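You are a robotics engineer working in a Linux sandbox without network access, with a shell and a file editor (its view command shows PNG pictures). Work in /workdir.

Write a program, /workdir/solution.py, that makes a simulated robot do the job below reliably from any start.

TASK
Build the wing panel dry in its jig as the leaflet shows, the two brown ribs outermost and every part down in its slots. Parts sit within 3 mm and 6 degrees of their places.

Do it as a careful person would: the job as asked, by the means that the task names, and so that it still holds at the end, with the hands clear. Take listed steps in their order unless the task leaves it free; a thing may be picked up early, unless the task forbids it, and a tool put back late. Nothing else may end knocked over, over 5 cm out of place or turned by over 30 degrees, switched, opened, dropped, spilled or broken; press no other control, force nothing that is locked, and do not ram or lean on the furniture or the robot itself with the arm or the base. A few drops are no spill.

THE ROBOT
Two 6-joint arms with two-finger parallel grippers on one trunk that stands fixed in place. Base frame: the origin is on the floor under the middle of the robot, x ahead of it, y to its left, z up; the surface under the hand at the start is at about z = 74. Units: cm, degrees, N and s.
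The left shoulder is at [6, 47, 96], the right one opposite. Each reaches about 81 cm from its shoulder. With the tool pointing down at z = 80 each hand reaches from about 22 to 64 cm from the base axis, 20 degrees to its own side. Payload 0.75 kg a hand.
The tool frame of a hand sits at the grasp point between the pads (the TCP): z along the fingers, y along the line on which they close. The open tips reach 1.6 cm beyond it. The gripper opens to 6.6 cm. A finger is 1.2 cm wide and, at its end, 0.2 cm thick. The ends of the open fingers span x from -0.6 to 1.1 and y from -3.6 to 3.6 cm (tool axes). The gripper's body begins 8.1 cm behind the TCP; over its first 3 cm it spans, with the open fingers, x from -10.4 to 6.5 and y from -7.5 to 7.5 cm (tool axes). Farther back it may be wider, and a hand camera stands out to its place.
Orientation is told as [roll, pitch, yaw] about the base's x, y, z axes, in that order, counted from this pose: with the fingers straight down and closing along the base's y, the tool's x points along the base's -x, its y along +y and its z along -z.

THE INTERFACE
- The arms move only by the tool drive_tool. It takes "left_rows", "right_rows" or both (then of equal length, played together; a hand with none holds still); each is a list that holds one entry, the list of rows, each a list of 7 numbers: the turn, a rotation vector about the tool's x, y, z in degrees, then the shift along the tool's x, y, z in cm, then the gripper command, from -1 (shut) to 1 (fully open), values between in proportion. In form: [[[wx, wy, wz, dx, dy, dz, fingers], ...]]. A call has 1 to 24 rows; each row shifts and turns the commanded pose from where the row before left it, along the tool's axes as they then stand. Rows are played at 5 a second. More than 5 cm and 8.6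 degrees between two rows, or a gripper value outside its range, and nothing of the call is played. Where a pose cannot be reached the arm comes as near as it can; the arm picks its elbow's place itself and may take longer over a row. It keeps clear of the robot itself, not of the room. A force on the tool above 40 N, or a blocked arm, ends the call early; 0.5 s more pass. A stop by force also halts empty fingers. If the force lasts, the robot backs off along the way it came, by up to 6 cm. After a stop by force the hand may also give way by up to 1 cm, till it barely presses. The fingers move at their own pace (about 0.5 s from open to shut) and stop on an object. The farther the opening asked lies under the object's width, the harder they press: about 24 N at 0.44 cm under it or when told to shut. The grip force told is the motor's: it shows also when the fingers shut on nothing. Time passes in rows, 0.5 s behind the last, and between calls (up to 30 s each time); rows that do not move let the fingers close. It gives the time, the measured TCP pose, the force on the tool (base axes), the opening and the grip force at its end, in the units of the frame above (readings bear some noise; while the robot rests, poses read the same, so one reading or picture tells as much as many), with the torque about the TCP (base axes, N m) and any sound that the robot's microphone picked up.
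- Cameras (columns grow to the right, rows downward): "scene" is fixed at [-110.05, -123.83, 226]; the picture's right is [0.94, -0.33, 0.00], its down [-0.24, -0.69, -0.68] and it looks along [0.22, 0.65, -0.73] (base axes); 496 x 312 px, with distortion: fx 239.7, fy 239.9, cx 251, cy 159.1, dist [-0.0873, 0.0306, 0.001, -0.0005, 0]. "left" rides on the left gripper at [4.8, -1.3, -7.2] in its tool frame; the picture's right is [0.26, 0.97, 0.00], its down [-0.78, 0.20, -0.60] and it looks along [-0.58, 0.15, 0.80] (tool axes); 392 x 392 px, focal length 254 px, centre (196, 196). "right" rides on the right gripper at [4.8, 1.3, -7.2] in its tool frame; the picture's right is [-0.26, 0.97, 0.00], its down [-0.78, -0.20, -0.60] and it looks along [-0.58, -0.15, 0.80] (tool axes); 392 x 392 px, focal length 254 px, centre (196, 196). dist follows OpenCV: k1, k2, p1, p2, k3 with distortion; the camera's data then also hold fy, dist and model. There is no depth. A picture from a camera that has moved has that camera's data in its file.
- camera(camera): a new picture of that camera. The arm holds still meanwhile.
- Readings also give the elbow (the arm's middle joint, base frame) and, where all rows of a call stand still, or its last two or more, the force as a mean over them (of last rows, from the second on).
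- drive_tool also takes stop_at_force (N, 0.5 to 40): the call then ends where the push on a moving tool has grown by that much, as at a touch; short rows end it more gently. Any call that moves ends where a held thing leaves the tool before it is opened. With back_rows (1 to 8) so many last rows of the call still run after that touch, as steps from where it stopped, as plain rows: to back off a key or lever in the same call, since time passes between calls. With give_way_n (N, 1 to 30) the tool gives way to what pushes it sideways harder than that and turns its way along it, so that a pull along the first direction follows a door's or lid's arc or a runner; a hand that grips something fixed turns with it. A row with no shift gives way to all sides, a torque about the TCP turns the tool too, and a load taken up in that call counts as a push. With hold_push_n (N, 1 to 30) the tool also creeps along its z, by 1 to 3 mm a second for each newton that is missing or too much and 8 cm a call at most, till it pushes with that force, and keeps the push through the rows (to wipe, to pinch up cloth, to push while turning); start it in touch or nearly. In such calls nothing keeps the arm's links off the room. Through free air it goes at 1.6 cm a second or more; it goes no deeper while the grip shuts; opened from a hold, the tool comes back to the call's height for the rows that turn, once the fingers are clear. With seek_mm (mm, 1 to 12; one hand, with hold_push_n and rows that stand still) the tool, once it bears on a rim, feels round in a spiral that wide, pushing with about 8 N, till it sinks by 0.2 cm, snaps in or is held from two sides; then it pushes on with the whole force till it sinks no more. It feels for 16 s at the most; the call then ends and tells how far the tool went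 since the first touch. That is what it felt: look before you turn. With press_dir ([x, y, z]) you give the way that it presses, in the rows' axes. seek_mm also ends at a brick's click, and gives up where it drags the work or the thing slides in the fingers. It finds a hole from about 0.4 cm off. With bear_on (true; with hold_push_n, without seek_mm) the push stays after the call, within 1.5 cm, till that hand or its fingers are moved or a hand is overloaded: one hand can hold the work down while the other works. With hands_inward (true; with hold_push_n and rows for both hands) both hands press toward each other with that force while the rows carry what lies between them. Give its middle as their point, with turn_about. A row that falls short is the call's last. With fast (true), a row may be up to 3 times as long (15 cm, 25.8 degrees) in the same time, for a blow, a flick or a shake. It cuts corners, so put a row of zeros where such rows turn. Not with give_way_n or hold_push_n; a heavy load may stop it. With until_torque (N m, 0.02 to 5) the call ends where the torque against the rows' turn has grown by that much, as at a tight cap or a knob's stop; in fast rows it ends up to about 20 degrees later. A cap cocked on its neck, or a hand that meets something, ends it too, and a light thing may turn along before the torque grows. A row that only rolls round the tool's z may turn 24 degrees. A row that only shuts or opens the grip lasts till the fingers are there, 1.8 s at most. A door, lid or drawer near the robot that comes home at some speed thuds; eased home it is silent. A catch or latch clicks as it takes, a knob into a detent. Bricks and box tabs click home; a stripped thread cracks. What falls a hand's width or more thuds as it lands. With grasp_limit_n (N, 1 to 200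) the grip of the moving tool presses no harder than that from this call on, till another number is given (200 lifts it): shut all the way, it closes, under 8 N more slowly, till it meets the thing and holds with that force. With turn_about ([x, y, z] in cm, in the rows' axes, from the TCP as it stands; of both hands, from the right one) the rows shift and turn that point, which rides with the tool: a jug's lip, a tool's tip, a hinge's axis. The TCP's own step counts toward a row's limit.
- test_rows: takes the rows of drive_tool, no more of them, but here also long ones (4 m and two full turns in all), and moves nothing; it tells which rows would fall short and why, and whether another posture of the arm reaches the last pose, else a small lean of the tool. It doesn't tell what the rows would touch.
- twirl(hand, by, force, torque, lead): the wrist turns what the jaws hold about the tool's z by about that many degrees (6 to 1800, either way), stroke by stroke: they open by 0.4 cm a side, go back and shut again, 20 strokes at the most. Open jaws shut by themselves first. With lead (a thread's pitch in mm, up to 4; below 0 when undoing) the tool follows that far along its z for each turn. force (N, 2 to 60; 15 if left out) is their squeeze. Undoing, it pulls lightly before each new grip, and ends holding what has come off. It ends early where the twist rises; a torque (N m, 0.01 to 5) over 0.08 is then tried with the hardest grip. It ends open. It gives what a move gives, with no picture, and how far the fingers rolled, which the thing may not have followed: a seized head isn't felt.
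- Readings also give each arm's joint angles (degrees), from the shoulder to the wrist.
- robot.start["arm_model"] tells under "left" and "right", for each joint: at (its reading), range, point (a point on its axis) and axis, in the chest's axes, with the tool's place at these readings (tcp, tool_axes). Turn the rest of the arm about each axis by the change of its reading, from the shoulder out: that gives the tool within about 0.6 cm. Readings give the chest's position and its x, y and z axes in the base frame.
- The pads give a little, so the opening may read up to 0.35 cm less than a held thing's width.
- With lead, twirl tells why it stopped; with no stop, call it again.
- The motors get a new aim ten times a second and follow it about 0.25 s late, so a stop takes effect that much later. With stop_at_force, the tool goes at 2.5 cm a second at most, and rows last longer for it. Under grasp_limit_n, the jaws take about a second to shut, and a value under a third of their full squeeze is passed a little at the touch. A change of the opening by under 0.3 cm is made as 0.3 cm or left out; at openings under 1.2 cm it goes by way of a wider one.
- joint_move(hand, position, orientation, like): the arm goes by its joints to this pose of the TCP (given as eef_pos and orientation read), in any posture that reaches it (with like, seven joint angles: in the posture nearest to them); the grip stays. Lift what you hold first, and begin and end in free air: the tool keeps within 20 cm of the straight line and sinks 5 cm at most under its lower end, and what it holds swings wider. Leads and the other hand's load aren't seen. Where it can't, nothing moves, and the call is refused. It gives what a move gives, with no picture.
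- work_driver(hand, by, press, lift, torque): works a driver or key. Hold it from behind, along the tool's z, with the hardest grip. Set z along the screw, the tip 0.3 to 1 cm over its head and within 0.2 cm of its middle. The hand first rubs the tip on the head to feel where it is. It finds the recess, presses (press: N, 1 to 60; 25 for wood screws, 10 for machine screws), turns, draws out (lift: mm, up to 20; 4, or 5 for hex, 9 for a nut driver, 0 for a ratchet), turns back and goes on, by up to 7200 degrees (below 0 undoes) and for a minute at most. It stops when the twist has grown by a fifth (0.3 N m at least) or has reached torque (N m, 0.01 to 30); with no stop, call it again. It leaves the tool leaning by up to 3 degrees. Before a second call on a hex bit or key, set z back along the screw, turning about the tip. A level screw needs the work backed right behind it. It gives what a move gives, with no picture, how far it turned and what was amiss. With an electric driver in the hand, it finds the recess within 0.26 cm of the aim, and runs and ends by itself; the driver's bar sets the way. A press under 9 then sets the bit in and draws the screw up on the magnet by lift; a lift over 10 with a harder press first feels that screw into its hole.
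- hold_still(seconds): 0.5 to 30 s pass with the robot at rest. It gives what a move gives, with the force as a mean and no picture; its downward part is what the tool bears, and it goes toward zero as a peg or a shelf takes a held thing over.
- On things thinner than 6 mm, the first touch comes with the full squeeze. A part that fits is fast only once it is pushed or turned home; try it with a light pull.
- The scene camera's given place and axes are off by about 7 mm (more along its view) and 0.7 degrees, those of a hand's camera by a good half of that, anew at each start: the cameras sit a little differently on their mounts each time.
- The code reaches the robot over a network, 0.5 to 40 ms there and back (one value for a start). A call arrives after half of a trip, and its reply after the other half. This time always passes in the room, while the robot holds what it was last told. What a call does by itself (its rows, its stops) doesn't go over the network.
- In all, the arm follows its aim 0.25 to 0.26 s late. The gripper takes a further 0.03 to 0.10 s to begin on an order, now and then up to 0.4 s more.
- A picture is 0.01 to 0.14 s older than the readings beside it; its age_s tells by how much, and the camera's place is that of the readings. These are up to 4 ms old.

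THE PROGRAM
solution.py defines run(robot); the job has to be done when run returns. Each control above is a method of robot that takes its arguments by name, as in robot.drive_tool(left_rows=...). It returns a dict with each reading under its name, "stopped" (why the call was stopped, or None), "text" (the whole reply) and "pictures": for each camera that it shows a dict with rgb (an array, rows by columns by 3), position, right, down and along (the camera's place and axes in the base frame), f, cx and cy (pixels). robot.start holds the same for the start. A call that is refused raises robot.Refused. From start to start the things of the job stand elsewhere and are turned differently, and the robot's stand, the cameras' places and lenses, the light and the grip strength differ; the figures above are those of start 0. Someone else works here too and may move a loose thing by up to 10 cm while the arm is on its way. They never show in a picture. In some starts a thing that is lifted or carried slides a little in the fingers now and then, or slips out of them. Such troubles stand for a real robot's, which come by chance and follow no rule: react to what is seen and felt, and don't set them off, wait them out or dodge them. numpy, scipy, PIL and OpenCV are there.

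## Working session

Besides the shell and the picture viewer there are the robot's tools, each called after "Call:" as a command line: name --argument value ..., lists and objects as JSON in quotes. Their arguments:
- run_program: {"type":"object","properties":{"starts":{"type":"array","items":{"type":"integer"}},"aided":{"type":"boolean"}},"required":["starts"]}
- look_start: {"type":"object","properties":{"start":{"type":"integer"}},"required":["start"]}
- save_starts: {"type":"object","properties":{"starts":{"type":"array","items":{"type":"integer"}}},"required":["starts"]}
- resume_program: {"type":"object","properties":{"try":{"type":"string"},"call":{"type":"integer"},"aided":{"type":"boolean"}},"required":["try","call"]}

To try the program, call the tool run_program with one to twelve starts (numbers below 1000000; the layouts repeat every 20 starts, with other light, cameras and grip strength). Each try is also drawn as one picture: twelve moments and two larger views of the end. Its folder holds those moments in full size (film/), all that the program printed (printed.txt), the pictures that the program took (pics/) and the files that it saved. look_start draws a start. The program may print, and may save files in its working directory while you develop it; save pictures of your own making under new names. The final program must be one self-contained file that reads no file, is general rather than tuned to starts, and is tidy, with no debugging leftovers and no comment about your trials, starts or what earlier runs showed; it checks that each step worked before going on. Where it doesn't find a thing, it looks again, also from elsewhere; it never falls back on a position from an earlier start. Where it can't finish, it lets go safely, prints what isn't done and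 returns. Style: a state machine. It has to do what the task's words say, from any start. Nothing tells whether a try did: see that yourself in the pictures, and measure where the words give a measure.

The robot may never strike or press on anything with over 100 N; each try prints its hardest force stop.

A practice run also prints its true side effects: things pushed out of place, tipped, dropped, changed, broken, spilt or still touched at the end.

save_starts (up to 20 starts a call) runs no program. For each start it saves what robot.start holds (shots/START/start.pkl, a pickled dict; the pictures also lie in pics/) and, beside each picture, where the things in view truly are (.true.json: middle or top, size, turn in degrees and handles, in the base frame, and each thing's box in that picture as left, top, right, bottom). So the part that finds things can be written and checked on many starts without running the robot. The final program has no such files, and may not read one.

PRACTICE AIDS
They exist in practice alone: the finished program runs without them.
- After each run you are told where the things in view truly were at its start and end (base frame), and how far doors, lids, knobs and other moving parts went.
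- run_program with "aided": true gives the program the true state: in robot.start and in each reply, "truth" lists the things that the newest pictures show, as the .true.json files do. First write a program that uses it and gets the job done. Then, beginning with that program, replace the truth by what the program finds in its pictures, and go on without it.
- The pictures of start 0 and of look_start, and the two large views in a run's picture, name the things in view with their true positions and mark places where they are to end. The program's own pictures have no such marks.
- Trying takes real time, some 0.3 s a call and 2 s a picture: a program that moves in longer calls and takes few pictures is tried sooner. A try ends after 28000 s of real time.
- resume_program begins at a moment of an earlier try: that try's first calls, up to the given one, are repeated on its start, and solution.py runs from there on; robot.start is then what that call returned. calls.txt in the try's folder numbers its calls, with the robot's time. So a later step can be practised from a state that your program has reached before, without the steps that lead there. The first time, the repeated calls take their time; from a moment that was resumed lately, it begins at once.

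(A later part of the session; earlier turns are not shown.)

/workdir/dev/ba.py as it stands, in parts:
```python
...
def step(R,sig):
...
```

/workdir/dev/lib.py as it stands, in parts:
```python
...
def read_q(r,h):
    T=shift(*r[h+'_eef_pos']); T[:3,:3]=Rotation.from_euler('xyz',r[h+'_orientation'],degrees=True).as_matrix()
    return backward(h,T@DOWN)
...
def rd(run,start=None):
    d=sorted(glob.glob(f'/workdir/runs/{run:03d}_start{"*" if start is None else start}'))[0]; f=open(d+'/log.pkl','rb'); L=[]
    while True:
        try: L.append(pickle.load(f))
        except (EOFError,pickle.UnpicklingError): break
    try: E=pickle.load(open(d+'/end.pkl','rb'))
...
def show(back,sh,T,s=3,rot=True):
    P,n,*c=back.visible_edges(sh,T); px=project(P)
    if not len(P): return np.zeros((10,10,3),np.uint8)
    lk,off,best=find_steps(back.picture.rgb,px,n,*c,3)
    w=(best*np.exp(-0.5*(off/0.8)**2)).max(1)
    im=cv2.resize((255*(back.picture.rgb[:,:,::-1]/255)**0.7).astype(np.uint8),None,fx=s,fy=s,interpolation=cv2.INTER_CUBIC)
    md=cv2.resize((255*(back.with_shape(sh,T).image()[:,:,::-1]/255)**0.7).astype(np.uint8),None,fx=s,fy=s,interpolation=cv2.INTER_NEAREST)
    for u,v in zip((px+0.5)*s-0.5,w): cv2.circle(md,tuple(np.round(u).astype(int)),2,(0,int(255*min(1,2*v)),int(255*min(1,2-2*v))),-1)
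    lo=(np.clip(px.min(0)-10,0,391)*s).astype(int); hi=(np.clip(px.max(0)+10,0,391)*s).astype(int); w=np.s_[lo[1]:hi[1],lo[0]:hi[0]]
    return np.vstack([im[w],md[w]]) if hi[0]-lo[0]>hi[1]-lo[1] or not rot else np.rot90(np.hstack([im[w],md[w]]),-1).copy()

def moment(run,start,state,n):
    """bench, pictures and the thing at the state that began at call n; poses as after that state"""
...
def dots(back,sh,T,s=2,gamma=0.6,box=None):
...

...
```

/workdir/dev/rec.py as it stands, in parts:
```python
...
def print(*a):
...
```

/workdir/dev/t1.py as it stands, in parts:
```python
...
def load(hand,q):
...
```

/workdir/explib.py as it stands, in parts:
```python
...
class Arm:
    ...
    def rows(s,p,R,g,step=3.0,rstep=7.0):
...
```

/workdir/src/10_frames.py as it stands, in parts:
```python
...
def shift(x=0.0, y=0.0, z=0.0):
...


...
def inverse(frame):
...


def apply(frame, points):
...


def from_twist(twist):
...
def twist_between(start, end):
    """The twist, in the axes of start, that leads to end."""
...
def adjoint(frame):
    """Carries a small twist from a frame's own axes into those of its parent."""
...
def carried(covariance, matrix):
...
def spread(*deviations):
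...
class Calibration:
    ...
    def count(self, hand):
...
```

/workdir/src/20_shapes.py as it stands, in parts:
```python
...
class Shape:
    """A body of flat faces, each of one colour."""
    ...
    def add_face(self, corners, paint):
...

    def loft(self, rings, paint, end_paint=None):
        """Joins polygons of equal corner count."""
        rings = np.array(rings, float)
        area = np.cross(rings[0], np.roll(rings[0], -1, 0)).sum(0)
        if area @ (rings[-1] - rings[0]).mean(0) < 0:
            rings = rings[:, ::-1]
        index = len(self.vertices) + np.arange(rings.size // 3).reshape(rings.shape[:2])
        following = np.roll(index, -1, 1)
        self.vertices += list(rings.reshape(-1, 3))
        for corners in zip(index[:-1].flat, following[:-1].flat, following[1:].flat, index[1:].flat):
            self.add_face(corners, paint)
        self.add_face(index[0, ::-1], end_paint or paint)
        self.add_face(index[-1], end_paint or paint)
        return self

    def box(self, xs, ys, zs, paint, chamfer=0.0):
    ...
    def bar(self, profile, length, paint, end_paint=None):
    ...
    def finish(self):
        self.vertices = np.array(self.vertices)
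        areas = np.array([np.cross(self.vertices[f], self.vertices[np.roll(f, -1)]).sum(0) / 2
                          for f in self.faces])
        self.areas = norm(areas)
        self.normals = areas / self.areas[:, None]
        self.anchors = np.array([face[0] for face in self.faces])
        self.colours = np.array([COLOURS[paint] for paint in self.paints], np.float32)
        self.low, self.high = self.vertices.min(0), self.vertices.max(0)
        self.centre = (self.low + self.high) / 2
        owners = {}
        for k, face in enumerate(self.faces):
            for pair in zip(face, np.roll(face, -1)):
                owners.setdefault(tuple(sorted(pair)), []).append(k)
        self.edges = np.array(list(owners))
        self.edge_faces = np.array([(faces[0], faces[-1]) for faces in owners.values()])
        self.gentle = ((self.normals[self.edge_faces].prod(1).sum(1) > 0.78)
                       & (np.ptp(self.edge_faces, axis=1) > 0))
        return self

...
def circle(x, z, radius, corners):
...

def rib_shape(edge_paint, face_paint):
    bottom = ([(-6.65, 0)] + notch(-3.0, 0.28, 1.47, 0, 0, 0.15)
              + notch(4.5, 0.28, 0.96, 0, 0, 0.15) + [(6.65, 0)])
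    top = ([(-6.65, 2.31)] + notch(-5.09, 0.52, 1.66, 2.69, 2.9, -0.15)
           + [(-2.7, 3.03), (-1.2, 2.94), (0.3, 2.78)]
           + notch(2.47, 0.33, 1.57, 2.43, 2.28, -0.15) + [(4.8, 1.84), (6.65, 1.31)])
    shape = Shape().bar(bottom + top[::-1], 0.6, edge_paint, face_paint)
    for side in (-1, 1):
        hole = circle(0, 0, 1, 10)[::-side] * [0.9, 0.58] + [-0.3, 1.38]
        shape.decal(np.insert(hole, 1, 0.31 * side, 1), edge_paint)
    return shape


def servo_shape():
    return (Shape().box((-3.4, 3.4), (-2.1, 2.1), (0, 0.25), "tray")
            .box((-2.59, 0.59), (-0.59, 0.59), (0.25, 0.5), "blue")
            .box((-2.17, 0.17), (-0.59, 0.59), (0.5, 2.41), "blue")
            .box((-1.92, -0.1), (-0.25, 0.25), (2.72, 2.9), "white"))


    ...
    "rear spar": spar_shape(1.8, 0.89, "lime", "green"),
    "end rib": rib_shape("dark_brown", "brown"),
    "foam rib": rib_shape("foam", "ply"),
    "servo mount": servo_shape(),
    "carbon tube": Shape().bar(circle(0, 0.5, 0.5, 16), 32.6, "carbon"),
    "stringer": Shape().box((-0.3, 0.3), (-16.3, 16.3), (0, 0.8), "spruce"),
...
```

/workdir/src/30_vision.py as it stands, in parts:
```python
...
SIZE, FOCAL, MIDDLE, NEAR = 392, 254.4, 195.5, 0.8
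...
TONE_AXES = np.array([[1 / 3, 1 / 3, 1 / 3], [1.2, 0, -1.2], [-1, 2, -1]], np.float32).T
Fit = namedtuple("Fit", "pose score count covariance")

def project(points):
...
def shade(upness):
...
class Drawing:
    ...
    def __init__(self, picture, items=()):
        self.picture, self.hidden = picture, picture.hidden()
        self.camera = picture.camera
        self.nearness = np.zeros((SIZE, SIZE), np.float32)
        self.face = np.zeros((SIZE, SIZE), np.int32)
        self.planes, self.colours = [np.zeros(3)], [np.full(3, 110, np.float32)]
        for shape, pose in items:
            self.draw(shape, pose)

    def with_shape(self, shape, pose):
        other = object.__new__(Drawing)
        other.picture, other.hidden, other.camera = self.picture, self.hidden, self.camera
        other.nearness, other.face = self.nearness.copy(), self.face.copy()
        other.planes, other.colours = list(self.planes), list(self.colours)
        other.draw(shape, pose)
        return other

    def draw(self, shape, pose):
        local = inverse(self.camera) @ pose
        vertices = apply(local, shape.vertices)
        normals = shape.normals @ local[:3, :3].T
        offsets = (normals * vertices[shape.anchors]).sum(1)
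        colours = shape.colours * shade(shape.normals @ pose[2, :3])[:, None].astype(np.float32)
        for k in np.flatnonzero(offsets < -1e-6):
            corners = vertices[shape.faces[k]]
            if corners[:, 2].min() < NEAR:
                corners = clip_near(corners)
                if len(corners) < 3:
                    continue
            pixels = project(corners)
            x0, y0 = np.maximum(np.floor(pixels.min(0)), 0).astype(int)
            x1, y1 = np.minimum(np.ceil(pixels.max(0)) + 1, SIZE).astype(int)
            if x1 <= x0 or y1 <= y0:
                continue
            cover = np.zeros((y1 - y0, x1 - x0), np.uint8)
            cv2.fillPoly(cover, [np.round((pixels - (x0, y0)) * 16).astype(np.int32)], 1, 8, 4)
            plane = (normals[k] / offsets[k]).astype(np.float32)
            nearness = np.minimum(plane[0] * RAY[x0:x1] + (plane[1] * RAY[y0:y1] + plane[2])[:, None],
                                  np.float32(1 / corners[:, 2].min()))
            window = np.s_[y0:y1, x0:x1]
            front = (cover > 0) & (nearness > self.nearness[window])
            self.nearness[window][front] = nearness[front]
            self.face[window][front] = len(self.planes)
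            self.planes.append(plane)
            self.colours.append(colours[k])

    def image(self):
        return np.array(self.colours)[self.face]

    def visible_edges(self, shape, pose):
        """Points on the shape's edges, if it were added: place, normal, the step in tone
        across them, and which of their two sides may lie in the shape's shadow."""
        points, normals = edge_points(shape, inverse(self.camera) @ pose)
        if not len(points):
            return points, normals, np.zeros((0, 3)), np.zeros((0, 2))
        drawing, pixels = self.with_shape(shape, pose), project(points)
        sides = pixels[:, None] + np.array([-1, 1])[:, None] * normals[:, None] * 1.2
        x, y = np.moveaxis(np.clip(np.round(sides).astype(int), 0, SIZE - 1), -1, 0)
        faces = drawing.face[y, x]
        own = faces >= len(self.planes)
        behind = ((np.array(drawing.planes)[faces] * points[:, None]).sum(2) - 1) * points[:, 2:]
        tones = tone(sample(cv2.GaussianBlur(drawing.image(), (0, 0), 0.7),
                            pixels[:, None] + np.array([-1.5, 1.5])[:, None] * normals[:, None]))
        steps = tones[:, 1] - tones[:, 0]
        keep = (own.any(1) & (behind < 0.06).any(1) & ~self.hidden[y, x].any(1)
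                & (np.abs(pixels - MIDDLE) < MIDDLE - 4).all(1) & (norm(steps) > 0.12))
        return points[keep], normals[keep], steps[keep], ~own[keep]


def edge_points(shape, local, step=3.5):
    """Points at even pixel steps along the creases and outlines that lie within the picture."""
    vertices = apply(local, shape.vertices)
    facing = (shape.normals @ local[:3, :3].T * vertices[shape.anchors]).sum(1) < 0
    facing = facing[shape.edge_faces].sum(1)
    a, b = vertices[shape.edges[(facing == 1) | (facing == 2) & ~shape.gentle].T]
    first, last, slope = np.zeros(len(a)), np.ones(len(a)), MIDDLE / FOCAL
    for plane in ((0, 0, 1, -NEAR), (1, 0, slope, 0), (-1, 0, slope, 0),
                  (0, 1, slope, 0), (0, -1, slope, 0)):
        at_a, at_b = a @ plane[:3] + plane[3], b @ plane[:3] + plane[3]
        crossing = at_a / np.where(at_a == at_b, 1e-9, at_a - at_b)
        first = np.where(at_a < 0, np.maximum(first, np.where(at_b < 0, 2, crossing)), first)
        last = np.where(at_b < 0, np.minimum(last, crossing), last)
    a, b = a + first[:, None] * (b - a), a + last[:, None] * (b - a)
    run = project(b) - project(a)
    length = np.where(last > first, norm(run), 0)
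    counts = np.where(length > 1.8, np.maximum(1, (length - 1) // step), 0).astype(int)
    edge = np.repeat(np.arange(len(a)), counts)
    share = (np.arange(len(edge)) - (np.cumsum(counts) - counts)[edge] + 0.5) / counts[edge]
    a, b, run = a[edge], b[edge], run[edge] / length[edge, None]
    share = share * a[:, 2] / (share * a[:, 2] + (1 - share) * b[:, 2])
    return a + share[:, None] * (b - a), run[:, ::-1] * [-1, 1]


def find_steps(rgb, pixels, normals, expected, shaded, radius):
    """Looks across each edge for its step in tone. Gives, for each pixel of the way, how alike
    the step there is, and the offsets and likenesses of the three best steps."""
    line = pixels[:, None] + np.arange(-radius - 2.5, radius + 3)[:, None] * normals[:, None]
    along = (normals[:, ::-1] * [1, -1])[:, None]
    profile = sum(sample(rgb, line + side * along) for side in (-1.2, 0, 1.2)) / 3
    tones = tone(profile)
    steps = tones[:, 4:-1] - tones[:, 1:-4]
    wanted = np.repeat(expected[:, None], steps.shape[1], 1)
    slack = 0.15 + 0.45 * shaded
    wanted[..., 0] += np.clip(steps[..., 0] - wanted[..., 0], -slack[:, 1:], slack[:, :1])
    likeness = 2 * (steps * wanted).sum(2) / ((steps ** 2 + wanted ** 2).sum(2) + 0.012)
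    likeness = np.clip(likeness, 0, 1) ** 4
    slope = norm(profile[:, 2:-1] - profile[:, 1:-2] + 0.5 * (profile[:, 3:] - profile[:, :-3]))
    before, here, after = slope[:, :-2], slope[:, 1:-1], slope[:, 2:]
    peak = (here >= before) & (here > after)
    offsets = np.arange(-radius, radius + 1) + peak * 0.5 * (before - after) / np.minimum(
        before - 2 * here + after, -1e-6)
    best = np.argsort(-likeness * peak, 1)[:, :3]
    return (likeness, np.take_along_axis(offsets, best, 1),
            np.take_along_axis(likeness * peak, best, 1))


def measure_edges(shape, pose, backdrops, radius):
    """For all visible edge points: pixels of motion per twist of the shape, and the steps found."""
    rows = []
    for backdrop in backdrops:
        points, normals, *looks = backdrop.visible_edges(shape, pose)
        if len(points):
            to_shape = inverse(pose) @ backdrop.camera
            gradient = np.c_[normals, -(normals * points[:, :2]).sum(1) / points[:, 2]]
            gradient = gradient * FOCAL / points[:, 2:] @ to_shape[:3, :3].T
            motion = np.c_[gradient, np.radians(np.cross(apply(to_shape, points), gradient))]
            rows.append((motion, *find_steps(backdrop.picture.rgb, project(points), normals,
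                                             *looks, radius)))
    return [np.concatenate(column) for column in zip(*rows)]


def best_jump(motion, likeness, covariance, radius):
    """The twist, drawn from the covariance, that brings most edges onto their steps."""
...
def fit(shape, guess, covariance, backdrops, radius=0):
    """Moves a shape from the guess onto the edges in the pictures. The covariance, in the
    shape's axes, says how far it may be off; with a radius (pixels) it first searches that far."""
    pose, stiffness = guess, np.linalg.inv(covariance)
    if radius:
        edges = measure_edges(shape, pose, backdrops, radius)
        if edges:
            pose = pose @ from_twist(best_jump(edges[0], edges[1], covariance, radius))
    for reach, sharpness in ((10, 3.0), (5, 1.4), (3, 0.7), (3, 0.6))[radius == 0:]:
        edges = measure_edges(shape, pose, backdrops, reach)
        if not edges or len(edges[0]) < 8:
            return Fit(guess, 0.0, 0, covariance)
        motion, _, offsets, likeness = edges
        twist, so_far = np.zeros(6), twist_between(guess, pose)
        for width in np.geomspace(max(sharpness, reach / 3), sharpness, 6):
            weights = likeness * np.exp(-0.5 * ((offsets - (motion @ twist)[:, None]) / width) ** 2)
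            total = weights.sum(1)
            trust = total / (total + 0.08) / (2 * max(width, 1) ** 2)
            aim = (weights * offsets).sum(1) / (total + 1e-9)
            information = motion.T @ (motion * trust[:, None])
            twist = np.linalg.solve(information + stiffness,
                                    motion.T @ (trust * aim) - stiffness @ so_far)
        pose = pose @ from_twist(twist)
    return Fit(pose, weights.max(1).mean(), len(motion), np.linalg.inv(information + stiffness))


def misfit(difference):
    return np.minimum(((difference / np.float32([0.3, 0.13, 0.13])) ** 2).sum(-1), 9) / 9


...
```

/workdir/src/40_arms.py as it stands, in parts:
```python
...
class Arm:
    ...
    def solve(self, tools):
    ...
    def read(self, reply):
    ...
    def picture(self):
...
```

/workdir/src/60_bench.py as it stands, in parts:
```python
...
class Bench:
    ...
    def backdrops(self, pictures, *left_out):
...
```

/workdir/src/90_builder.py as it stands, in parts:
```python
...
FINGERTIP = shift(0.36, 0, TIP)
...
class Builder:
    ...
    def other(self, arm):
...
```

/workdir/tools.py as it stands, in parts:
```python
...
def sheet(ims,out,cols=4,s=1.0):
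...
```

View /workdir/tmp/a.png

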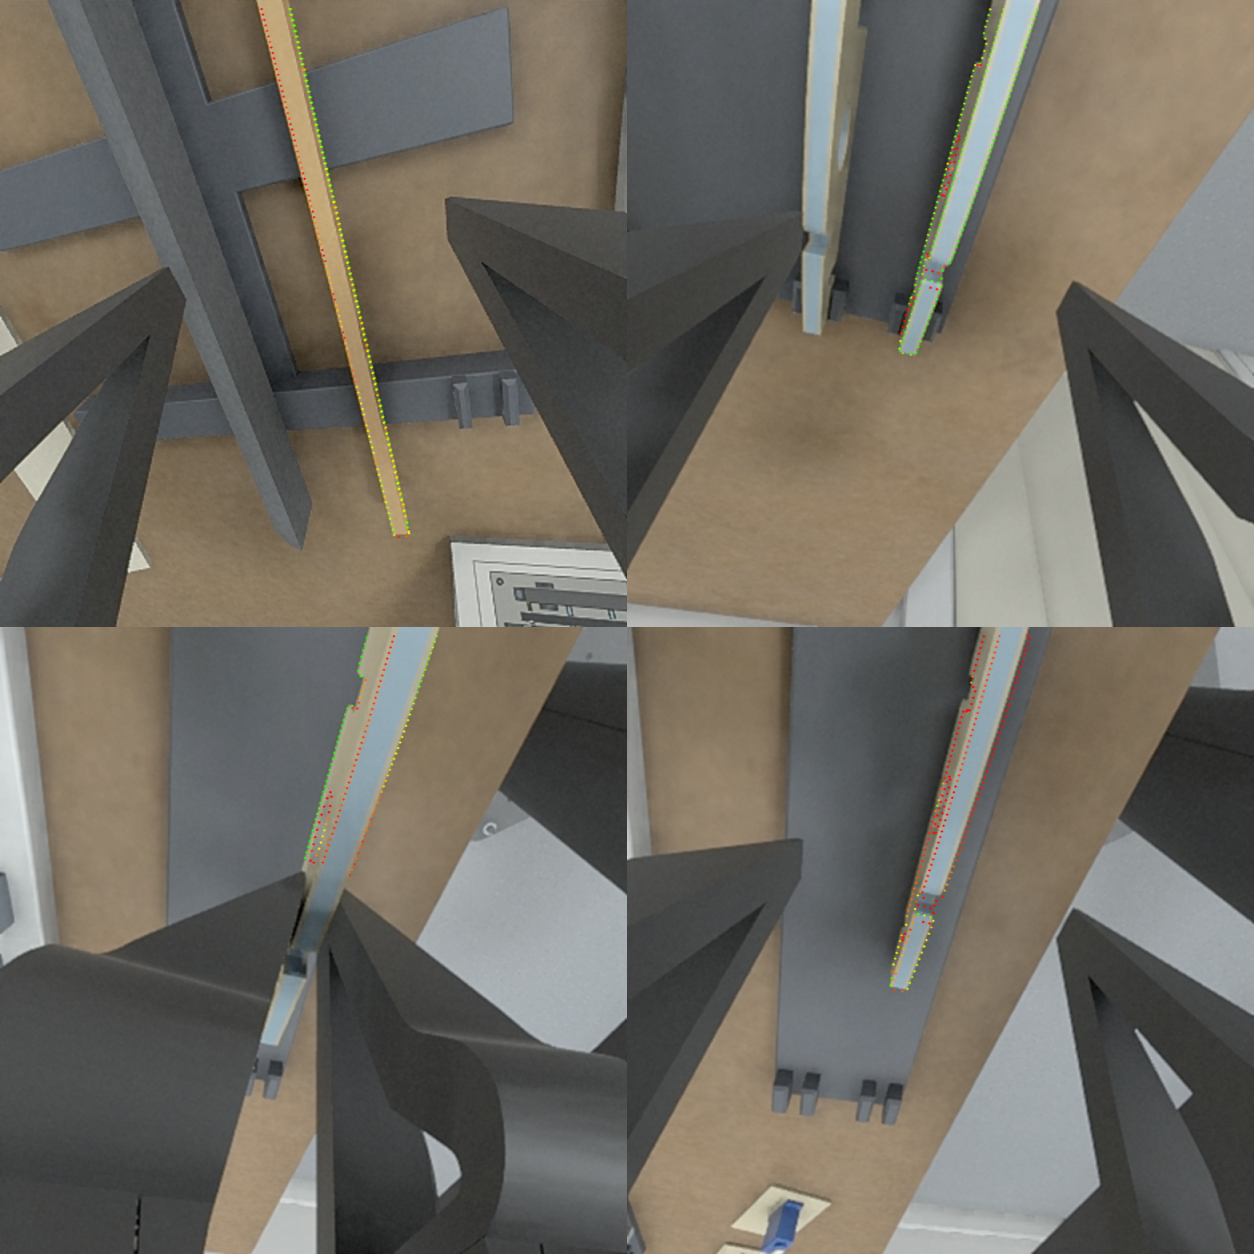

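```bash
cd /workdir && cat > dev/t2.py <<'EOF'
from lib import *
out=[]
for n in (176,):
    pass
S=pickle.load(open('/workdir/runs/014_start2/snaps.pkl','rb'))
print([(s['state'],s['n']) for s in S if s['state'] in('inspect',)])
for st,n,i in (('inspect',178,0),):
    pass
for n in map(int,sys.argv[1:]):
    b,P,th,s=moment(14,2,'inspect',n)
    th.pose=s['target']
    for p in P:
        B=b.backdrops([p],th)[0]
        pts=project(apply(inverse(p.camera)@th.pose,th.shape.vertices)); lo=np.clip(pts.min(0)-15,0,391).astype(int); hi=np.clip(pts.max(0)+15,0,391).astype(int)
        sc=int(np.clip(620/max(hi-lo),2,6))
        im=dots(B,th.shape,th.pose,s=sc,box=(*lo,*hi)); out.append(cv2.resize(im,None,fx=min(1,620/max(im.shape)),fy=min(1,620/max(im.shape)),interpolation=cv2.INTER_AREA))
sheet(out,'/workdir/tmp/a.png',2)
EOF
cd dev; python3 t2.py 242 528
```

```text
[('inspect', 99), ('inspect', 148), ('inspect', 181), ('inspect', 210), ('inspect', 242), ('inspect', 277), ('inspect', 307), ('inspect', 335), ('inspect', 377), ('inspect', 402), ('inspect', 437), ('inspect', 462), ('inspect', 498), ('inspect', 528), ('inspect', 552), ('inspect', 587), ('inspect', 622)]
```

View /workdir/tmp/a.png

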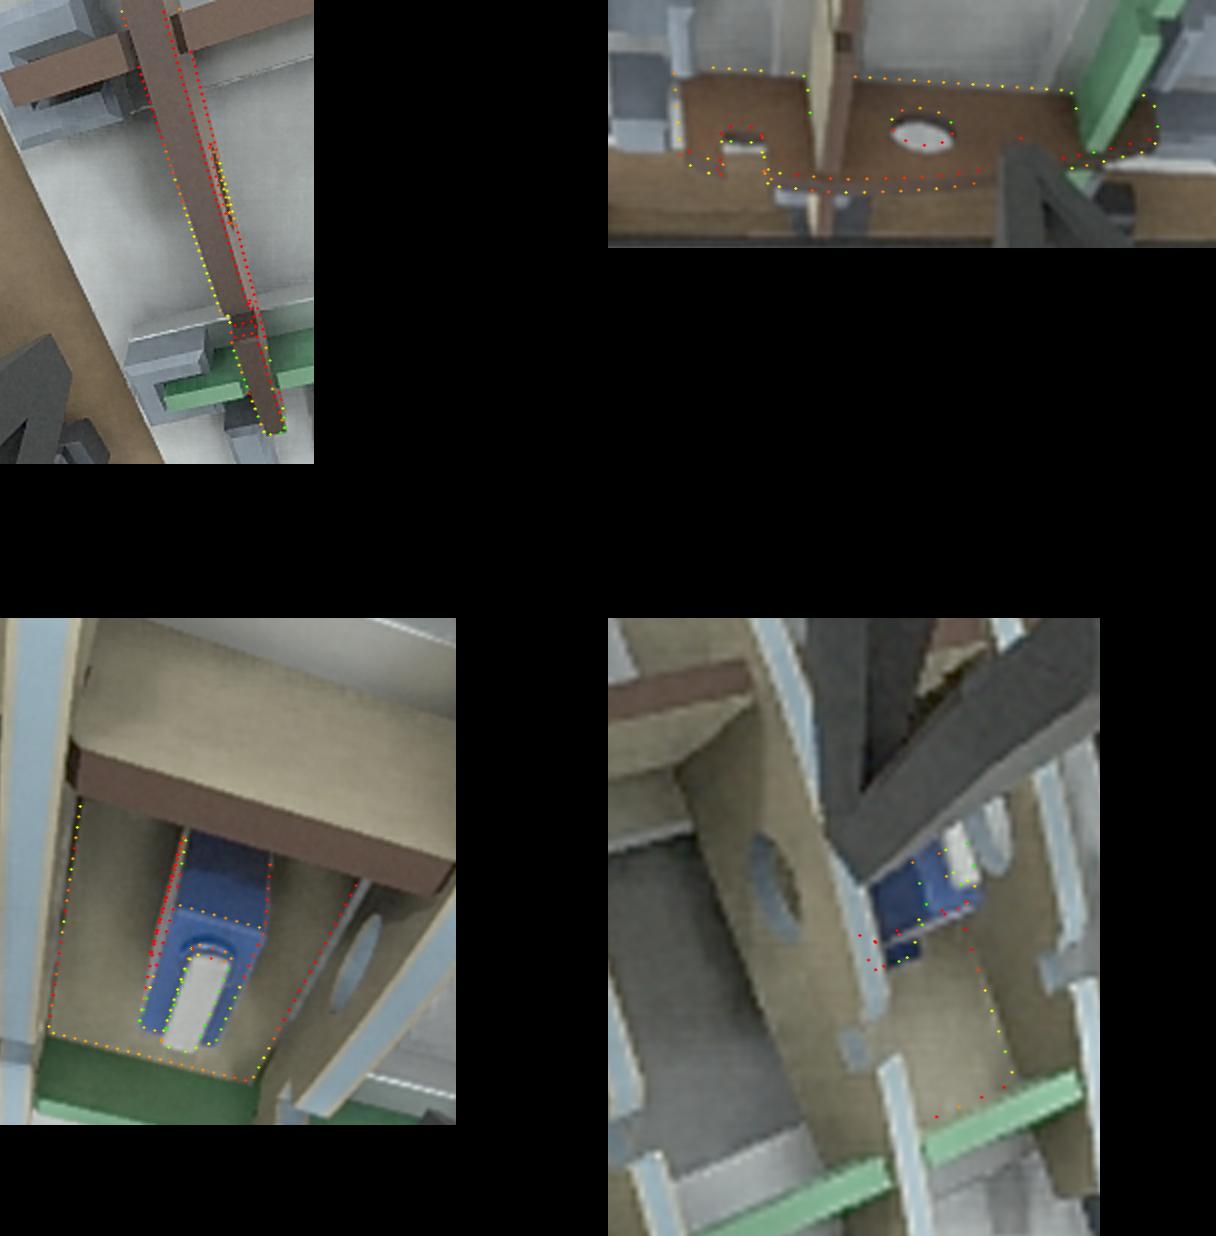

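```bash
cd /workdir && cp -r src tmp/src_014 && python3 - <<'EOF'
s=open('src/20_shapes.py').read()
s=s.replace('''    def loft(self, rings, paint, end_paint=None):
        """Joins polygons of equal corner count."""''','''    def loft(self, rings, paint, end_paint=None):
        """Joins polygons of equal corner count; with four of them, the end paint is a skin."""''')
s=s.replace('''        for corners in zip(index[:-1].flat, following[:-1].flat, following[1:].flat, index[1:].flat):
            self.add_face(corners, paint)
''','''        for k in range(len(rings) - 1):
            for corners in zip(index[k], following[k], following[k + 1], index[k + 1]):
                self.add_face(corners, end_paint if len(rings) == 4 and k != 1 else paint)
''')
s=s.replace('''                       & (np.ptp(self.edge_faces, axis=1) > 0))''','''                       & (np.ptp(self.edge_faces, axis=1) > 0)
                       & (np.ptp(self.colours[self.edge_faces], axis=1) == 0).all(1))''')
s=s.replace('def rib_shape(edge_paint, face_paint):','def rib_shape(edge_paint, face_paint, layers):')
s=s.replace('''    shape = Shape().bar(bottom + top[::-1], 0.6, edge_paint, face_paint)
''','''    shape = Shape().loft([[(x, y, z) for x, z in bottom + top[::-1]] for y in layers],
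                         edge_paint, face_paint)
''')
s=s.replace('rib_shape("dark_brown", "brown")','rib_shape("dark_brown", "brown", (-0.3, 0.3))').replace('rib_shape("foam", "ply")','rib_shape("foam", "ply", (-0.3, -0.21, 0.21, 0.3))')
open('src/20_shapes.py','w').write(s)

s=open('src/30_vision.py').read()
s=s.replace('''        self.planes, self.colours = [np.zeros(3)], [np.full(3, 110, np.float32)]
''','''        self.planes, self.colours, self.upness = [np.zeros(3)], [np.full(3, 110, np.float32)], [0.0]
''')
s=s.replace('''        other.planes, other.colours = list(self.planes), list(self.colours)
''','''        other.planes, other.colours, other.upness = self.planes[:], self.colours[:], self.upness[:]
''')
s=s.replace('''        colours = shape.colours * shade(shape.normals @ pose[2, :3])[:, None].astype(np.float32)
''','''        upness = shape.normals @ pose[2, :3]
        colours = shape.colours * shade(upness)[:, None].astype(np.float32)
''')
s=s.replace('''            self.colours.append(colours[k])
''','''            self.colours.append(colours[k])
            self.upness.append(upness[k])
''')
s=s.replace('''        across them, and which of their two sides may lie in the shape's shadow."""''','''        across them, and by how much shadows and sheen may lower or raise that step."""''')
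s=s.replace('''        return points[keep], normals[keep], steps[keep], ~own[keep]
''','''        sideways = 1 - np.clip(np.array(drawing.upness)[faces], 0, 1)
        darker, brighter = 0.08 + np.maximum(0.45 * ~own, 0.15 * sideways), 0.08 + 0.4 * sideways
        slack = darker[:, ::-1] + brighter
        return points[keep], normals[keep], steps[keep], slack[keep]
''')
s=s.replace('def find_steps(rgb, pixels, normals, expected, shaded, radius):','def find_steps(rgb, pixels, normals, expected, slack, radius):')
s=s.replace('''    slack = 0.15 + 0.45 * shaded
    wanted[..., 0] += np.clip(steps[..., 0] - wanted[..., 0], -slack[:, 1:], slack[:, :1])
''','''    wanted[..., 0] += np.clip(steps[..., 0] - wanted[..., 0], -slack[:, :1], slack[:, 1:])
''')
s=s.replace('''    """For all visible edge points: pixels of motion per twist of the shape, and the steps found."""''','''    """For all visible edge points: pixels per cm and per twist of the shape, and the steps found."""''')
s=s.replace('''            rows.append((motion, *find_steps(backdrop.picture.rgb, project(points), normals,
                                             *looks, radius)))''','''            rows.append((FOCAL / points[:, 2], motion,
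                         *find_steps(backdrop.picture.rgb, project(points), normals, *looks, radius)))''')
s=s.replace('best_jump(edges[0], edges[1], covariance, radius)','best_jump(edges[1], edges[2], covariance, radius)')
a=s.index('    for reach, sharpness in'); b=s.index('def misfit')
s=s[:a]+'''    for reach, sharpness in ((10, 3.0), (5, 1.4), (4, 0.7), (4, 0.6))[radius == 0:]:
        edges = measure_edges(shape, pose, backdrops, reach)
        if not edges or len(edges[0]) < 8:
            return Fit(guess, 0.0, 0, covariance)
        scale, motion, _, offsets, likeness = edges
        twist, so_far = np.zeros(6), twist_between(guess, pose)
        for width in np.geomspace(max(sharpness, reach / 3), sharpness, 6):
            widths = np.maximum(width, SHAPE_ERROR * scale)[:, None]
            weights = likeness * np.exp(-0.5 * ((offsets - (motion @ twist)[:, None]) / widths) ** 2)
            total = weights.sum(1)
            trust = total / (total + 0.08) / (2 * max(width, 1) ** 2 + (SHARED_ERROR * scale) ** 2)
            aim = (weights * offsets).sum(1) / (total + 1e-9)
            information = motion.T @ (motion * trust[:, None])
            twist = np.linalg.solve(information + stiffness,
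                                    motion.T @ (trust * aim) - stiffness @ so_far)
        pose = pose @ from_twist(twist)
    return Fit(pose, weights.max(1).mean(), len(motion), np.linalg.inv(information + stiffness))


'''+s[b:]
s=s.replace('Fit = namedtuple','SHAPE_ERROR, SHARED_ERROR = 0.04, 0.18\nFit = namedtuple')
open('src/30_vision.py','w').write(s)
EOF
cat > dev/t3.py <<'EOF'
from lib import *
run,start=int(sys.argv[1]),int(sys.argv[2])
S=pickle.load(open(glob.glob(f'/workdir/runs/{run:03d}_start{start}')[0]+'/snaps.pkl','rb'))
import lib
_rd=rd(run,start); rd=lambda *a:_rd; lib.rd=rd
for st in sys.argv[3:]:
  print(st)
  for s in S:
    if s['state']!=st: continue
    b,P,th,s=moment(run,start,st,s['n']); B=b.backdrops(P,th); cal=b.calibration
    tool=cal.tool(s['hand'],read_q([p for p in P if p.hand==s['hand']][0].last,s['hand']))
    if st=='inspect':
        g=s['target']; r=fit(th.shape,g,spread(0.2,0.2,0.3,1.5,2,1),B,14); t=twist_between(g,r.pose)
    if st=='aim':
        g=tool@inverse(s['grasp']); r=fit(th.shape,g,carried(spread(0.2,0.04,0.2,0.8,2,0.4),adjoint(s['grasp']@FINGERTIP)),B,25); t=twist_between(g,r.pose)
    if st=='approach':
        g=s['things'][s['index']][1]; tip=shift(*apply(inverse(g)@tool,[0,0,3])*[1,1,0]); r=fit(th.shape,g,carried(spread(0.25,0.25,0.15,1,1,1),adjoint(tip)),B,18); t=twist_between(g,r.pose)
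    print(f"{s['n']:4d} {th.kind:13s}{s['hand'][0]} {len(P)} {r.score:.2f} {r.count:4d}",t,'  sd',np.sqrt(np.diag(r.covariance))[:3])
EOF
cd dev; python3 t3.py 14 2 approach aim inspect
```

```text
Traceback (most recent call last):
  File "/workdir/dev/t3.py", line 1, in <module>
    from lib import *
  File "/workdir/dev/lib.py", line 4, in <module>
    for f in sorted(glob.glob('/workdir/src/*.py')): exec(compile(open(f).read(),f,'exec'))
                                                     ~~~~^^^^^^^^^^^^^^^^^^^^^^^^^^^^^^^^^^
  File "/workdir/src/20_shapes.py", line 231, in <module>
    SHAPES = {kind: shape.finish() for kind, shape in {
                    ~~~~~~~~~~~~^^
  File "/workdir/src/20_shapes.py", line 77, in finish
    self.colours = np.array([COLOURS[paint] for paint in self.paints], np.float32)
                             ~~~~~~~^^^^^^^
KeyError: None
```

```bash
cd /workdir && python3 - <<'EOF'
s=open('src/20_shapes.py').read()
s=s.replace('''    def loft(self, rings, paint, end_paint=None):
        """Joins polygons of equal corner count; with four of them, the end paint is a skin."""''','''    def loft(self, rings, paint, end_paint=None, skinned=False):
        """Joins polygons of equal corner count. If skinned, the outer bands have the end paint."""''')
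s=s.replace("end_paint if len(rings) == 4 and k != 1 else paint","end_paint if skinned and k in (0, len(rings) - 2) else paint")
s=s.replace("""                         edge_paint, face_paint)
    for side""","""                         edge_paint, face_paint, len(layers) > 2)
    for side""")
open('src/20_shapes.py','w').write(s)
EOF
cd dev; python3 t3.py 14 2 approach aim inspect
```

```text
approach
  70 main spar    r 1 0.79  349 [-0.05  0.06 -0.09  0.36 -0.13 -0.04]   sd [0.02 0.07 0.12]
 109 rear spar    r 1 0.61  292 [-0.01  0.06  0.05 -0.4  -0.53  0.06]   sd [0.03 0.06 0.17]
 152 end rib      l 1 0.44  269 [-0.02  0.06  0.01 -0.    0.18 -0.07]   sd [0.06 0.02 0.09]
 185 end rib      l 1 0.43  236 [-0.03  0.09  0.03 -0.02 -0.13 -0.08]   sd [0.06 0.02 0.1 ]
 213 end rib      r 1 0.44  214 [ 0.17  0.16  0.08 -0.15  0.08 -0.24]   sd [0.09 0.03 0.13]
 246 foam rib     l 1 0.40  404 [ 0.02  0.08  0.06 -0.35  0.19 -0.28]   sd [0.05 0.02 0.1 ]
 281 foam rib     l 1 0.42  424 [ 0.06  0.08 -0.01 -0.2   0.22 -0.05]   sd [0.04 0.02 0.08]
 311 foam rib     l 1 0.57  335 [-0.04  0.1   0.06 -0.06  0.04 -0.06]   sd [0.08 0.03 0.12]
 338 foam rib     r 1 0.58  436 [-0.18 -0.18  0.06  0.1   0.01  0.42]   sd [0.04 0.02 0.09]
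 381 foam rib     l 1 0.60  335 [-0.02  0.07  0.06 -0.06  0.07 -0.15]   sd [0.08 0.03 0.12]
 405 foam rib     r 1 0.58  428 [ 0.04 -0.04  0.08  0.1   0.14  0.6 ]   sd [0.05 0.02 0.09]
 441 foam rib     l 1 0.61  334 [ 0.    0.09  0.07 -0.18  0.07  0.02]   sd [0.08 0.03 0.12]
 465 foam rib     r 1 0.58  445 [ 0.17 -0.04  0.14  0.16  0.28  0.11]   sd [0.04 0.02 0.07]
 502 servo mount  l 1 0.61  307 [-0.03  0.1   0.02  0.24 -0.18  0.12]   sd [0.06 0.02 0.07]
 532 servo mount  l 1 0.63  289 [ 0.04  0.06  0.08  0.19  0.08 -0.06]   sd [0.03 0.02 0.08]
 555 servo mount  r 1 0.69  297 [-0.07 -0.12  0.14  0.21 -0.01 -0.4 ]   sd [0.02 0.02 0.07]
 597 carbon tube  r 1 0.51  178 [ 0.06  0.01 -0.03  0.1   0.04 -0.08]   sd [0.03 0.22 0.15]
 631 stringer     r 1 0.41  290 [ 0.08  0.04  0.12  0.   -0.53 -0.12]   sd [0.02 0.22 0.15]
aim
  81 main spar    r 2 0.68  453 [ 0.02 -0.   -0.01  0.15  0.05  0.12]   sd [0.02 0.03 0.02]
 121 rear spar    r 2 0.49  413 [ 0.04 -0.02  0.27  0.78 -0.02 -0.19]   sd [0.03 0.04 0.04]
 169 end rib      l 2 0.43  255 [ 0.06 -0.02 -0.07 -0.06 -0.38 -0.12]   sd [0.04 0.03 0.04]
 198 end rib      l 1 0.69  141 [ 0.01  0.01  0.06 -0.08 -0.03 -0.1 ]   sd [0.05 0.03 0.16]
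 229 end rib      r 2 0.43  273 [ 0.02  0.   -0.03  0.   -0.3  -0.03]   sd [0.04 0.02 0.04]
 259 foam rib     l 2 0.57  401 [-0.08 -0.02  0.02  0.05 -0.74 -0.14]   sd [0.03 0.03 0.03]
 295 foam rib     l 2 0.56  380 [-0.02 -0.02 -0.   -0.01  1.2  -0.11]   sd [0.03 0.02 0.04]
 327 foam rib     l 1 0.68  235 [ 0.    0.01  0.02 -0.09  0.2  -0.07]   sd [0.11 0.03 0.15]
 355 foam rib     r 2 0.57  359 [ 0.02 -0.02  0.03 -0.05 -0.62 -0.08]   sd [0.03 0.03 0.03]
 395 foam rib     l 1 0.65  233 [ 0.01  0.01  0.01  0.06  0.13 -0.07]   sd [0.1  0.03 0.15]
 423 foam rib     r 2 0.61  345 [ 0.04 -0.02  0.24  0.07  0.27 -0.08]   sd [0.04 0.03 0.04]
 455 foam rib     l 1 0.65  235 [-0.    0.    0.   -0.05  0.16 -0.07]   sd [0.1  0.03 0.15]
 482 foam rib     r 2 0.58  353 [ 0.17 -0.01 -0.01  0.05  0.3  -0.05]   sd [0.04 0.03 0.04]
 517 servo mount  l 2 0.45  327 [ 0.03  0.03 -0.03  0.39  0.16  0.09]   sd [0.03 0.03 0.04]
 545 servo mount  l 1 0.60  211 [-0.02  0.01  0.01 -0.19 -0.12 -0.05]   sd [0.04 0.02 0.08]
 573 servo mount  r 2 0.51  317 [ 0.05 -0.01  0.01 -0.24 -0.84 -0.11]   sd [0.02 0.02 0.04]
 607 carbon tube  r 2 0.68  176 [-0.02 -0.    0.31 -0.63 -0.08 -0.07]   sd [0.02 0.2  0.06]
inspect
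  99 main spar    r 2 0.59  663 [ 0.02  0.11  0.11  0.02 -0.03  0.09]   sd [0.02 0.03 0.02]
 148 rear spar    r 2 0.50  542 [-0.03 -0.05  0.05  0.17  0.26  0.03]   sd [0.03 0.04 0.04]
 181 end rib      l 2 0.43  341 [ 0.02 -0.02  0.   -0.64  0.02  0.05]   sd [0.04 0.03 0.04]
 210 end rib      l 1 0.57  241 [ 0.17  0.12  0.11 -0.19  0.18 -0.14]   sd [0.07 0.03 0.14]
 242 end rib      r 2 0.42  289 [ 0.04  0.02  0.13 -0.79  0.35 -0.07]   sd [0.04 0.03 0.04]
 277 foam rib     l 2 0.39  534 [ 0.04  0.01 -0.04 -0.18 -0.04 -0.16]   sd [0.03 0.03 0.03]
 307 foam rib     l 2 0.38  519 [ 0.03 -0.06  0.01 -0.4  -0.01  0.21]   sd [0.04 0.03 0.04]
 335 foam rib     l 1 0.59  345 [-0.19 -0.1   0.1   0.09 -0.23  0.2 ]   sd [0.07 0.03 0.16]
 377 foam rib     r 2 0.50  539 [ 0.09  0.07  0.04  0.14 -0.03 -0.02]   sd [0.03 0.02 0.03]
 402 foam rib     l 1 0.61  342 [ 0.01 -0.02  0.15  0.17 -0.12  0.37]   sd [0.07 0.03 0.15]
 437 foam rib     r 2 0.47  488 [ 0.07  0.02  0.1   0.2  -0.03 -0.01]   sd [0.04 0.03 0.04]
 462 foam rib     l 1 0.63  345 [ 0.1   0.01  0.19  0.15 -0.01  0.05]   sd [0.09 0.03 0.16]
 498 foam rib     r 2 0.48  498 [ 0.12  0.01  0.07 -1.73  0.04  0.39]   sd [0.03 0.02 0.03]
 528 servo mount  l 2 0.46  224 [ 0.09  0.1  -0.01  1.34 -0.28 -0.09]   sd [0.06 0.03 0.06]
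 552 servo mount  l 1 0.63  314 [-0.13 -0.05  0.15  0.29 -0.33 -0.04]   sd [0.03 0.02 0.08]
 587 servo mount  r 2 0.32  334 [ 0.12  0.09  0.07  0.56  0.52 -0.51]   sd [0.04 0.02 0.07]
 622 carbon tube  r 2 0.64  241 [-0.06 -0.01  0.05 -0.24  0.27  0.12]   sd [0.02 0.18 0.06]
```

```bash
cd /workdir && for d in runs/010* runs/014*; do echo $d $(stat -c %y $d/solution.py | cut -c12-19) $(stat -c %y $d/film.png | cut -c12-19) $(stat -c %y $d/log.pkl | cut -c12-19); done; stat -c %y solution.py; head -5 runs/014_start2/calls.txt | cut -c1-200; du -sh runs; df -h /workdir | tail -1
```

```text
runs/010_start0 07:50:27 00:00:00 07:55:26
runs/010_start10 07:51:25 00:00:00 07:56:15
runs/010_start2 07:49:43 00:00:00 07:55:24
runs/010_start3 07:50:32 00:00:00 07:55:36
runs/010_start4 07:49:42 00:00:00 07:54:52
runs/010_start5 07:49:42 00:00:00 07:55:12
runs/010_start6 07:50:32 00:00:00 07:55:18
runs/010_start7 07:51:25 00:00:00 07:56:06
runs/010_start8 07:50:34 00:00:00 07:55:24
runs/010_start9 07:49:41 00:00:00 07:55:04
runs/014_start2 09:30:15 00:00:00 09:49:51
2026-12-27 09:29:43.374854271 +0000
1 2.1 s joint_move
2 3.8 s joint_move
3 8.5 s drive_tool
4 8.5 s camera
5 17.1 s drive_tool
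713M	runs
/dev/vda        252G  2.2G   79G   3% /
```

```bash
cd /workdir && python3 - <<'EOF'
s=open('src/20_shapes.py').read()
s=s.replace('circle(0, 0.5, 0.5, 16)','circle(0, 0.5, 0.5, 12)').replace('''.box((-2.59, 0.59), (-0.59, 0.59), (0.25, 0.5), "blue")
            .box((-2.17, 0.17), (-0.59, 0.59), (0.5, 2.41), "blue")''','''.box((-2.59, 0.59), (-0.6, 0.6), (0.25, 0.5), "blue")
            .box((-2.17, 0.17), (-0.6, 0.6), (0.5, 2.41), "blue")''')
open('src/20_shapes.py','w').write(s)
s=open('src/30_vision.py').read()
a=s.index('    def visible_edges'); b=s.index('def find_steps')
print(s[a:b][:0])
s=s.replace('''        """Points on the shape's edges, if it were added: place, normal, the step in tone
        across them, and by how much shadows and sheen may lower or raise that step."""
        points, normals = edge_points(shape, inverse(self.camera) @ pose)
        if not len(points):
            return points, normals, np.zeros((0, 3)), np.zeros((0, 2))
''','''        """Points on the shape's edges, if it were added: place, edge, normal, the step in tone
        across them, and by how much shadows and sheen may lower or raise that step."""
        points, edges, normals = edge_points(shape, inverse(self.camera) @ pose)
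        if not len(points):
            return points, edges, normals, np.zeros((0, 3)), np.zeros((0, 2))
''')
s=s.replace('return points[keep], normals[keep], steps[keep], slack[keep]','return points[keep], edges[keep], normals[keep], steps[keep], slack[keep]')
s=s.replace('return a + share[:, None] * (b - a), run[:, ::-1] * [-1, 1]','return a + share[:, None] * (b - a), edge, run[:, ::-1] * [-1, 1]')
s=s.replace('''    """For all visible edge points: pixels per cm and per twist of the shape, and the steps found."""''','''    """For all visible edge points: how many share their edge, pixels per cm, pixels per twist
    of the shape, and the steps found.\"\"\"''')
s=s.replace('points, normals, *looks = backdrop.visible_edges','points, edges, normals, *looks = backdrop.visible_edges')
s=s.replace('rows.append((FOCAL / points[:, 2], motion,','rows.append((np.bincount(edges)[edges], FOCAL / points[:, 2], motion,')
s=s.replace('best_jump(edges[1], edges[2], covariance, radius)','best_jump(edges[2], edges[3], covariance, radius)')
s=s.replace('        scale, motion, _, offsets, likeness = edges','        sharing, scale, motion, _, offsets, likeness = edges')
s=s.replace('''            trust = total / (total + 0.08) / (2 * max(width, 1) ** 2 + (SHARED_ERROR * scale) ** 2)''','''            trust = total / (total + 0.08) / (max(width, 1) ** 2 + sharing * (SHAPE_ERROR * scale) ** 2)''')
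s=s.replace('SHAPE_ERROR, SHARED_ERROR = 0.04, 0.18','SHAPE_ERROR = 0.04')
open('src/30_vision.py','w').write(s)
s=open('dev/lib.py').read()
s=s.replace('P,n,*c=back.visible_edges','P,_,n,*c=back.visible_edges'); open('dev/lib.py','w').write(s)
EOF
cd dev; python3 t3.py 14 2 aim inspect | cut -c1-100 | grep -v 'foam rib     l 1'; cat t_find.py t_score.py
```

```text
aim
  81 main spar    r 2 0.69  453 [ 0.02 -0.   -0.01  0.22  0.15  0.22]   sd [0.02 0.01 0.02]
 121 rear spar    r 2 0.47  416 [ 0.06 -0.03  0.25  0.63  0.04 -0.3 ]   sd [0.02 0.02 0.03]
 169 end rib      l 2 0.43  255 [ 0.05 -0.03 -0.06 -0.1  -0.28 -0.1 ]   sd [0.02 0.02 0.03]
 198 end rib      l 1 0.70  141 [ 0.01  0.01  0.08 -0.   -0.17 -0.11]   sd [0.02 0.03 0.1 ]
 229 end rib      r 2 0.43  273 [ 0.01 -0.   -0.04 -0.08 -0.25 -0.08]   sd [0.02 0.02 0.02]
 259 foam rib     l 2 0.57  402 [-0.08 -0.03  0.02  0.02 -0.73 -0.14]   sd [0.01 0.02 0.02]
 295 foam rib     l 2 0.57  381 [-0.01 -0.03 -0.01  0.08  1.32 -0.07]   sd [0.01 0.02 0.02]
 355 foam rib     r 2 0.60  362 [-0.   -0.03  0.03  0.05 -0.84  0.06]   sd [0.02 0.02 0.02]
 423 foam rib     r 2 0.60  345 [ 0.02 -0.03  0.25  0.12  0.17 -0.05]   sd [0.02 0.03 0.02]
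 482 foam rib     r 2 0.58  347 [ 0.12 -0.   -0.03 -0.01  0.62 -0.06]   sd [0.01 0.02 0.02]
 517 servo mount  l 2 0.45  330 [ 0.02  0.04 -0.05  0.53  0.34  0.17]   sd [0.02 0.02 0.02]
 545 servo mount  l 1 0.59  210 [-0.    0.02 -0.03 -0.23 -0.39 -0.04]   sd [0.03 0.02 0.06]
 573 servo mount  r 2 0.44  319 [ 0.04 -0.   -0.03 -0.31 -0.24 -0.12]   sd [0.02 0.02 0.03]
 607 carbon tube  r 2 0.65  171 [-0.02 -0.08  0.3  -1.09 -0.05  0.04]   sd [0.02 0.08 0.07]
inspect
  99 main spar    r 2 0.56  660 [ 0.04  0.11  0.1   0.11 -0.38  0.13]   sd [0.03 0.01 0.02]
 148 rear spar    r 2 0.49  546 [-0.01 -0.04  0.04  0.16 -0.19  0.02]   sd [0.03 0.02 0.03]
 181 end rib      l 2 0.43  334 [ 0.02 -0.01 -0.01 -0.55 -0.02  0.01]   sd [0.02 0.02 0.02]
 210 end rib      l 1 0.55  241 [ 0.19  0.11  0.09 -0.42 -0.01 -0.16]   sd [0.04 0.02 0.07]
 242 end rib      r 2 0.42  297 [ 0.03  0.03  0.13 -0.63  0.53 -0.18]   sd [0.02 0.02 0.02]
 277 foam rib     l 2 0.40  531 [ 0.04  0.01 -0.04  0.12  0.04 -0.12]   sd [0.01 0.02 0.02]
 307 foam rib     l 2 0.36  513 [ 0.04 -0.07  0.01 -0.57  0.18  0.17]   sd [0.02 0.02 0.02]
 377 foam rib     r 2 0.50  544 [ 0.09  0.06  0.03  0.04 -0.03  0.05]   sd [0.01 0.02 0.02]
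 437 foam rib     r 2 0.48  498 [ 0.06  0.01  0.09 -0.12  0.05 -0.03]   sd [0.02 0.02 0.02]
 498 foam rib     r 2 0.43  490 [ 0.1  -0.01  0.06 -2.22  0.08  0.4 ]   sd [0.01 0.02 0.02]
 528 servo mount  l 2 0.47  225 [ 0.12  0.13 -0.04  1.78 -0.61  0.36]   sd [0.03 0.02 0.03]
 552 servo mount  l 1 0.61  310 [-0.11 -0.01  0.07  0.8  -0.32  0.51]   sd [0.03 0.02 0.07]
 587 servo mount  r 2 0.30  335 [ 0.12  0.1   0.06  0.79  0.48 -0.46]   sd [0.03 0.02 0.04]
 622 carbon tube  r 2 0.62  241 [-0.05 -0.01  0.07 -0.37  0.04  0.2 ]   sd [0.03 0.09 0.06]
from lib import *
for k in map(int,sys.argv[1:]):
    L,E=survey_run(k); cal=restore(E); P=pictures(L,cal)[-10:]; b=Bench(cal); t=time.time()
    b.review(P,b.area())
    out=[]
    for j,(th,c) in enumerate(zip(b.things,compare(b.things,truths(L)))):
        bad=c[1] is None or abs(c[1]).max()>0.3 or abs(c[2])>1.5
        if bad: out.append(f"BAD {th.kind[:7]}"+(f' {c[1]} {c[2]:.1f}' if c[1] is not None else ''))
    print(k,'; '.join(out),{kk:b.missing(kk) for kk in KIT if b.missing(kk)},round(time.time()-t))
    pickle.dump([(th.kind,th.pose) for th in b.things],open(f'tmp/things{k}.pkl','wb')); np.save(f'tmp/bare{k}.npy',b.bare)
from lib import *
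import collections
# scores at the true places (in my gauge) and at decoys
S=collections.defaultdict(list); D=collections.defaultdict(list); Er=collections.defaultdict(list)
for k in range(20):
    L,E=survey_run(k); cal=restore(E); P=pictures(L,cal)[-10:]; b=Bench(cal)
    things=[Thing(a,c) for a,c in pickle.load(open(f'tmp/things{k}.pkl','rb'))]
    C=compare(things,truths(L)); b.things=[t for t,c in zip(things,C) if c[1] is not None and abs(c[1]).max()<0.4 and abs(c[2])<3]
    if not any(t.kind=='leading edge' for t in b.things) and k not in(1,7,13,17):
        h=[t for t in b.things if t.kind=='strip holder'][0]; b.things.append(Thing('leading edge',h.pose@SLOTS['strip holder'][2][1]))
    for th in b.things:
        if th.kind=='foam rib' and len(S[th.kind])>k: continue
        B=showing(b.backdrops(P,th),th.shape,th.pose); d=spread(0.1,0.1,0.05,0.3,0.3,0.3)
        r=fit(th.shape,th.pose,d,B); S[th.kind].append(r.score); th.pose=r.pose
        D[th.kind,'flip'].append(strength(fit(th.shape,th.pose@HALF_TURN,d,B))/strength(r))
        D[th.kind,'off'].append(fit(th.shape,th.pose@shift(1.7,1.7),d*9,B,8).score)
    for t,c in zip(b.things,compare(b.things,truths(L))):
        if c[1] is not None: Er[t.kind].append(np.r_[c[1],c[2]])
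for kind in KIT: print(f'{kind:14}',np.percentile(S[kind],[0,15,50]),'flip',np.percentile(D[kind,'flip'],[50,100]),'off',np.percentile(D[kind,'off'],[50,100]),'err',np.mean(Er[kind],0),np.std(Er[kind],0))
```

```bash
cd /workdir && dev/par dev/t_find.py 2>&1 | cut -c1-260 | sort -n
```

```text
0  {} 49
1  {} 49
2  {} 63
3  {} 62
4 BAD trailin [-8.72 -0.45 -0.12] 0.5 {} 52
5  {} 58
6  {} 55
7  {} 50
8  {} 55
9  {'spar holder': 1, 'main spar': 1} 58
10  {} 56
11  {} 52
12  {} 53
13  {} 56
14  {} 60
15  {} 50
16  {} 60
17  {} 60
18  {} 63
19  {} 65
```

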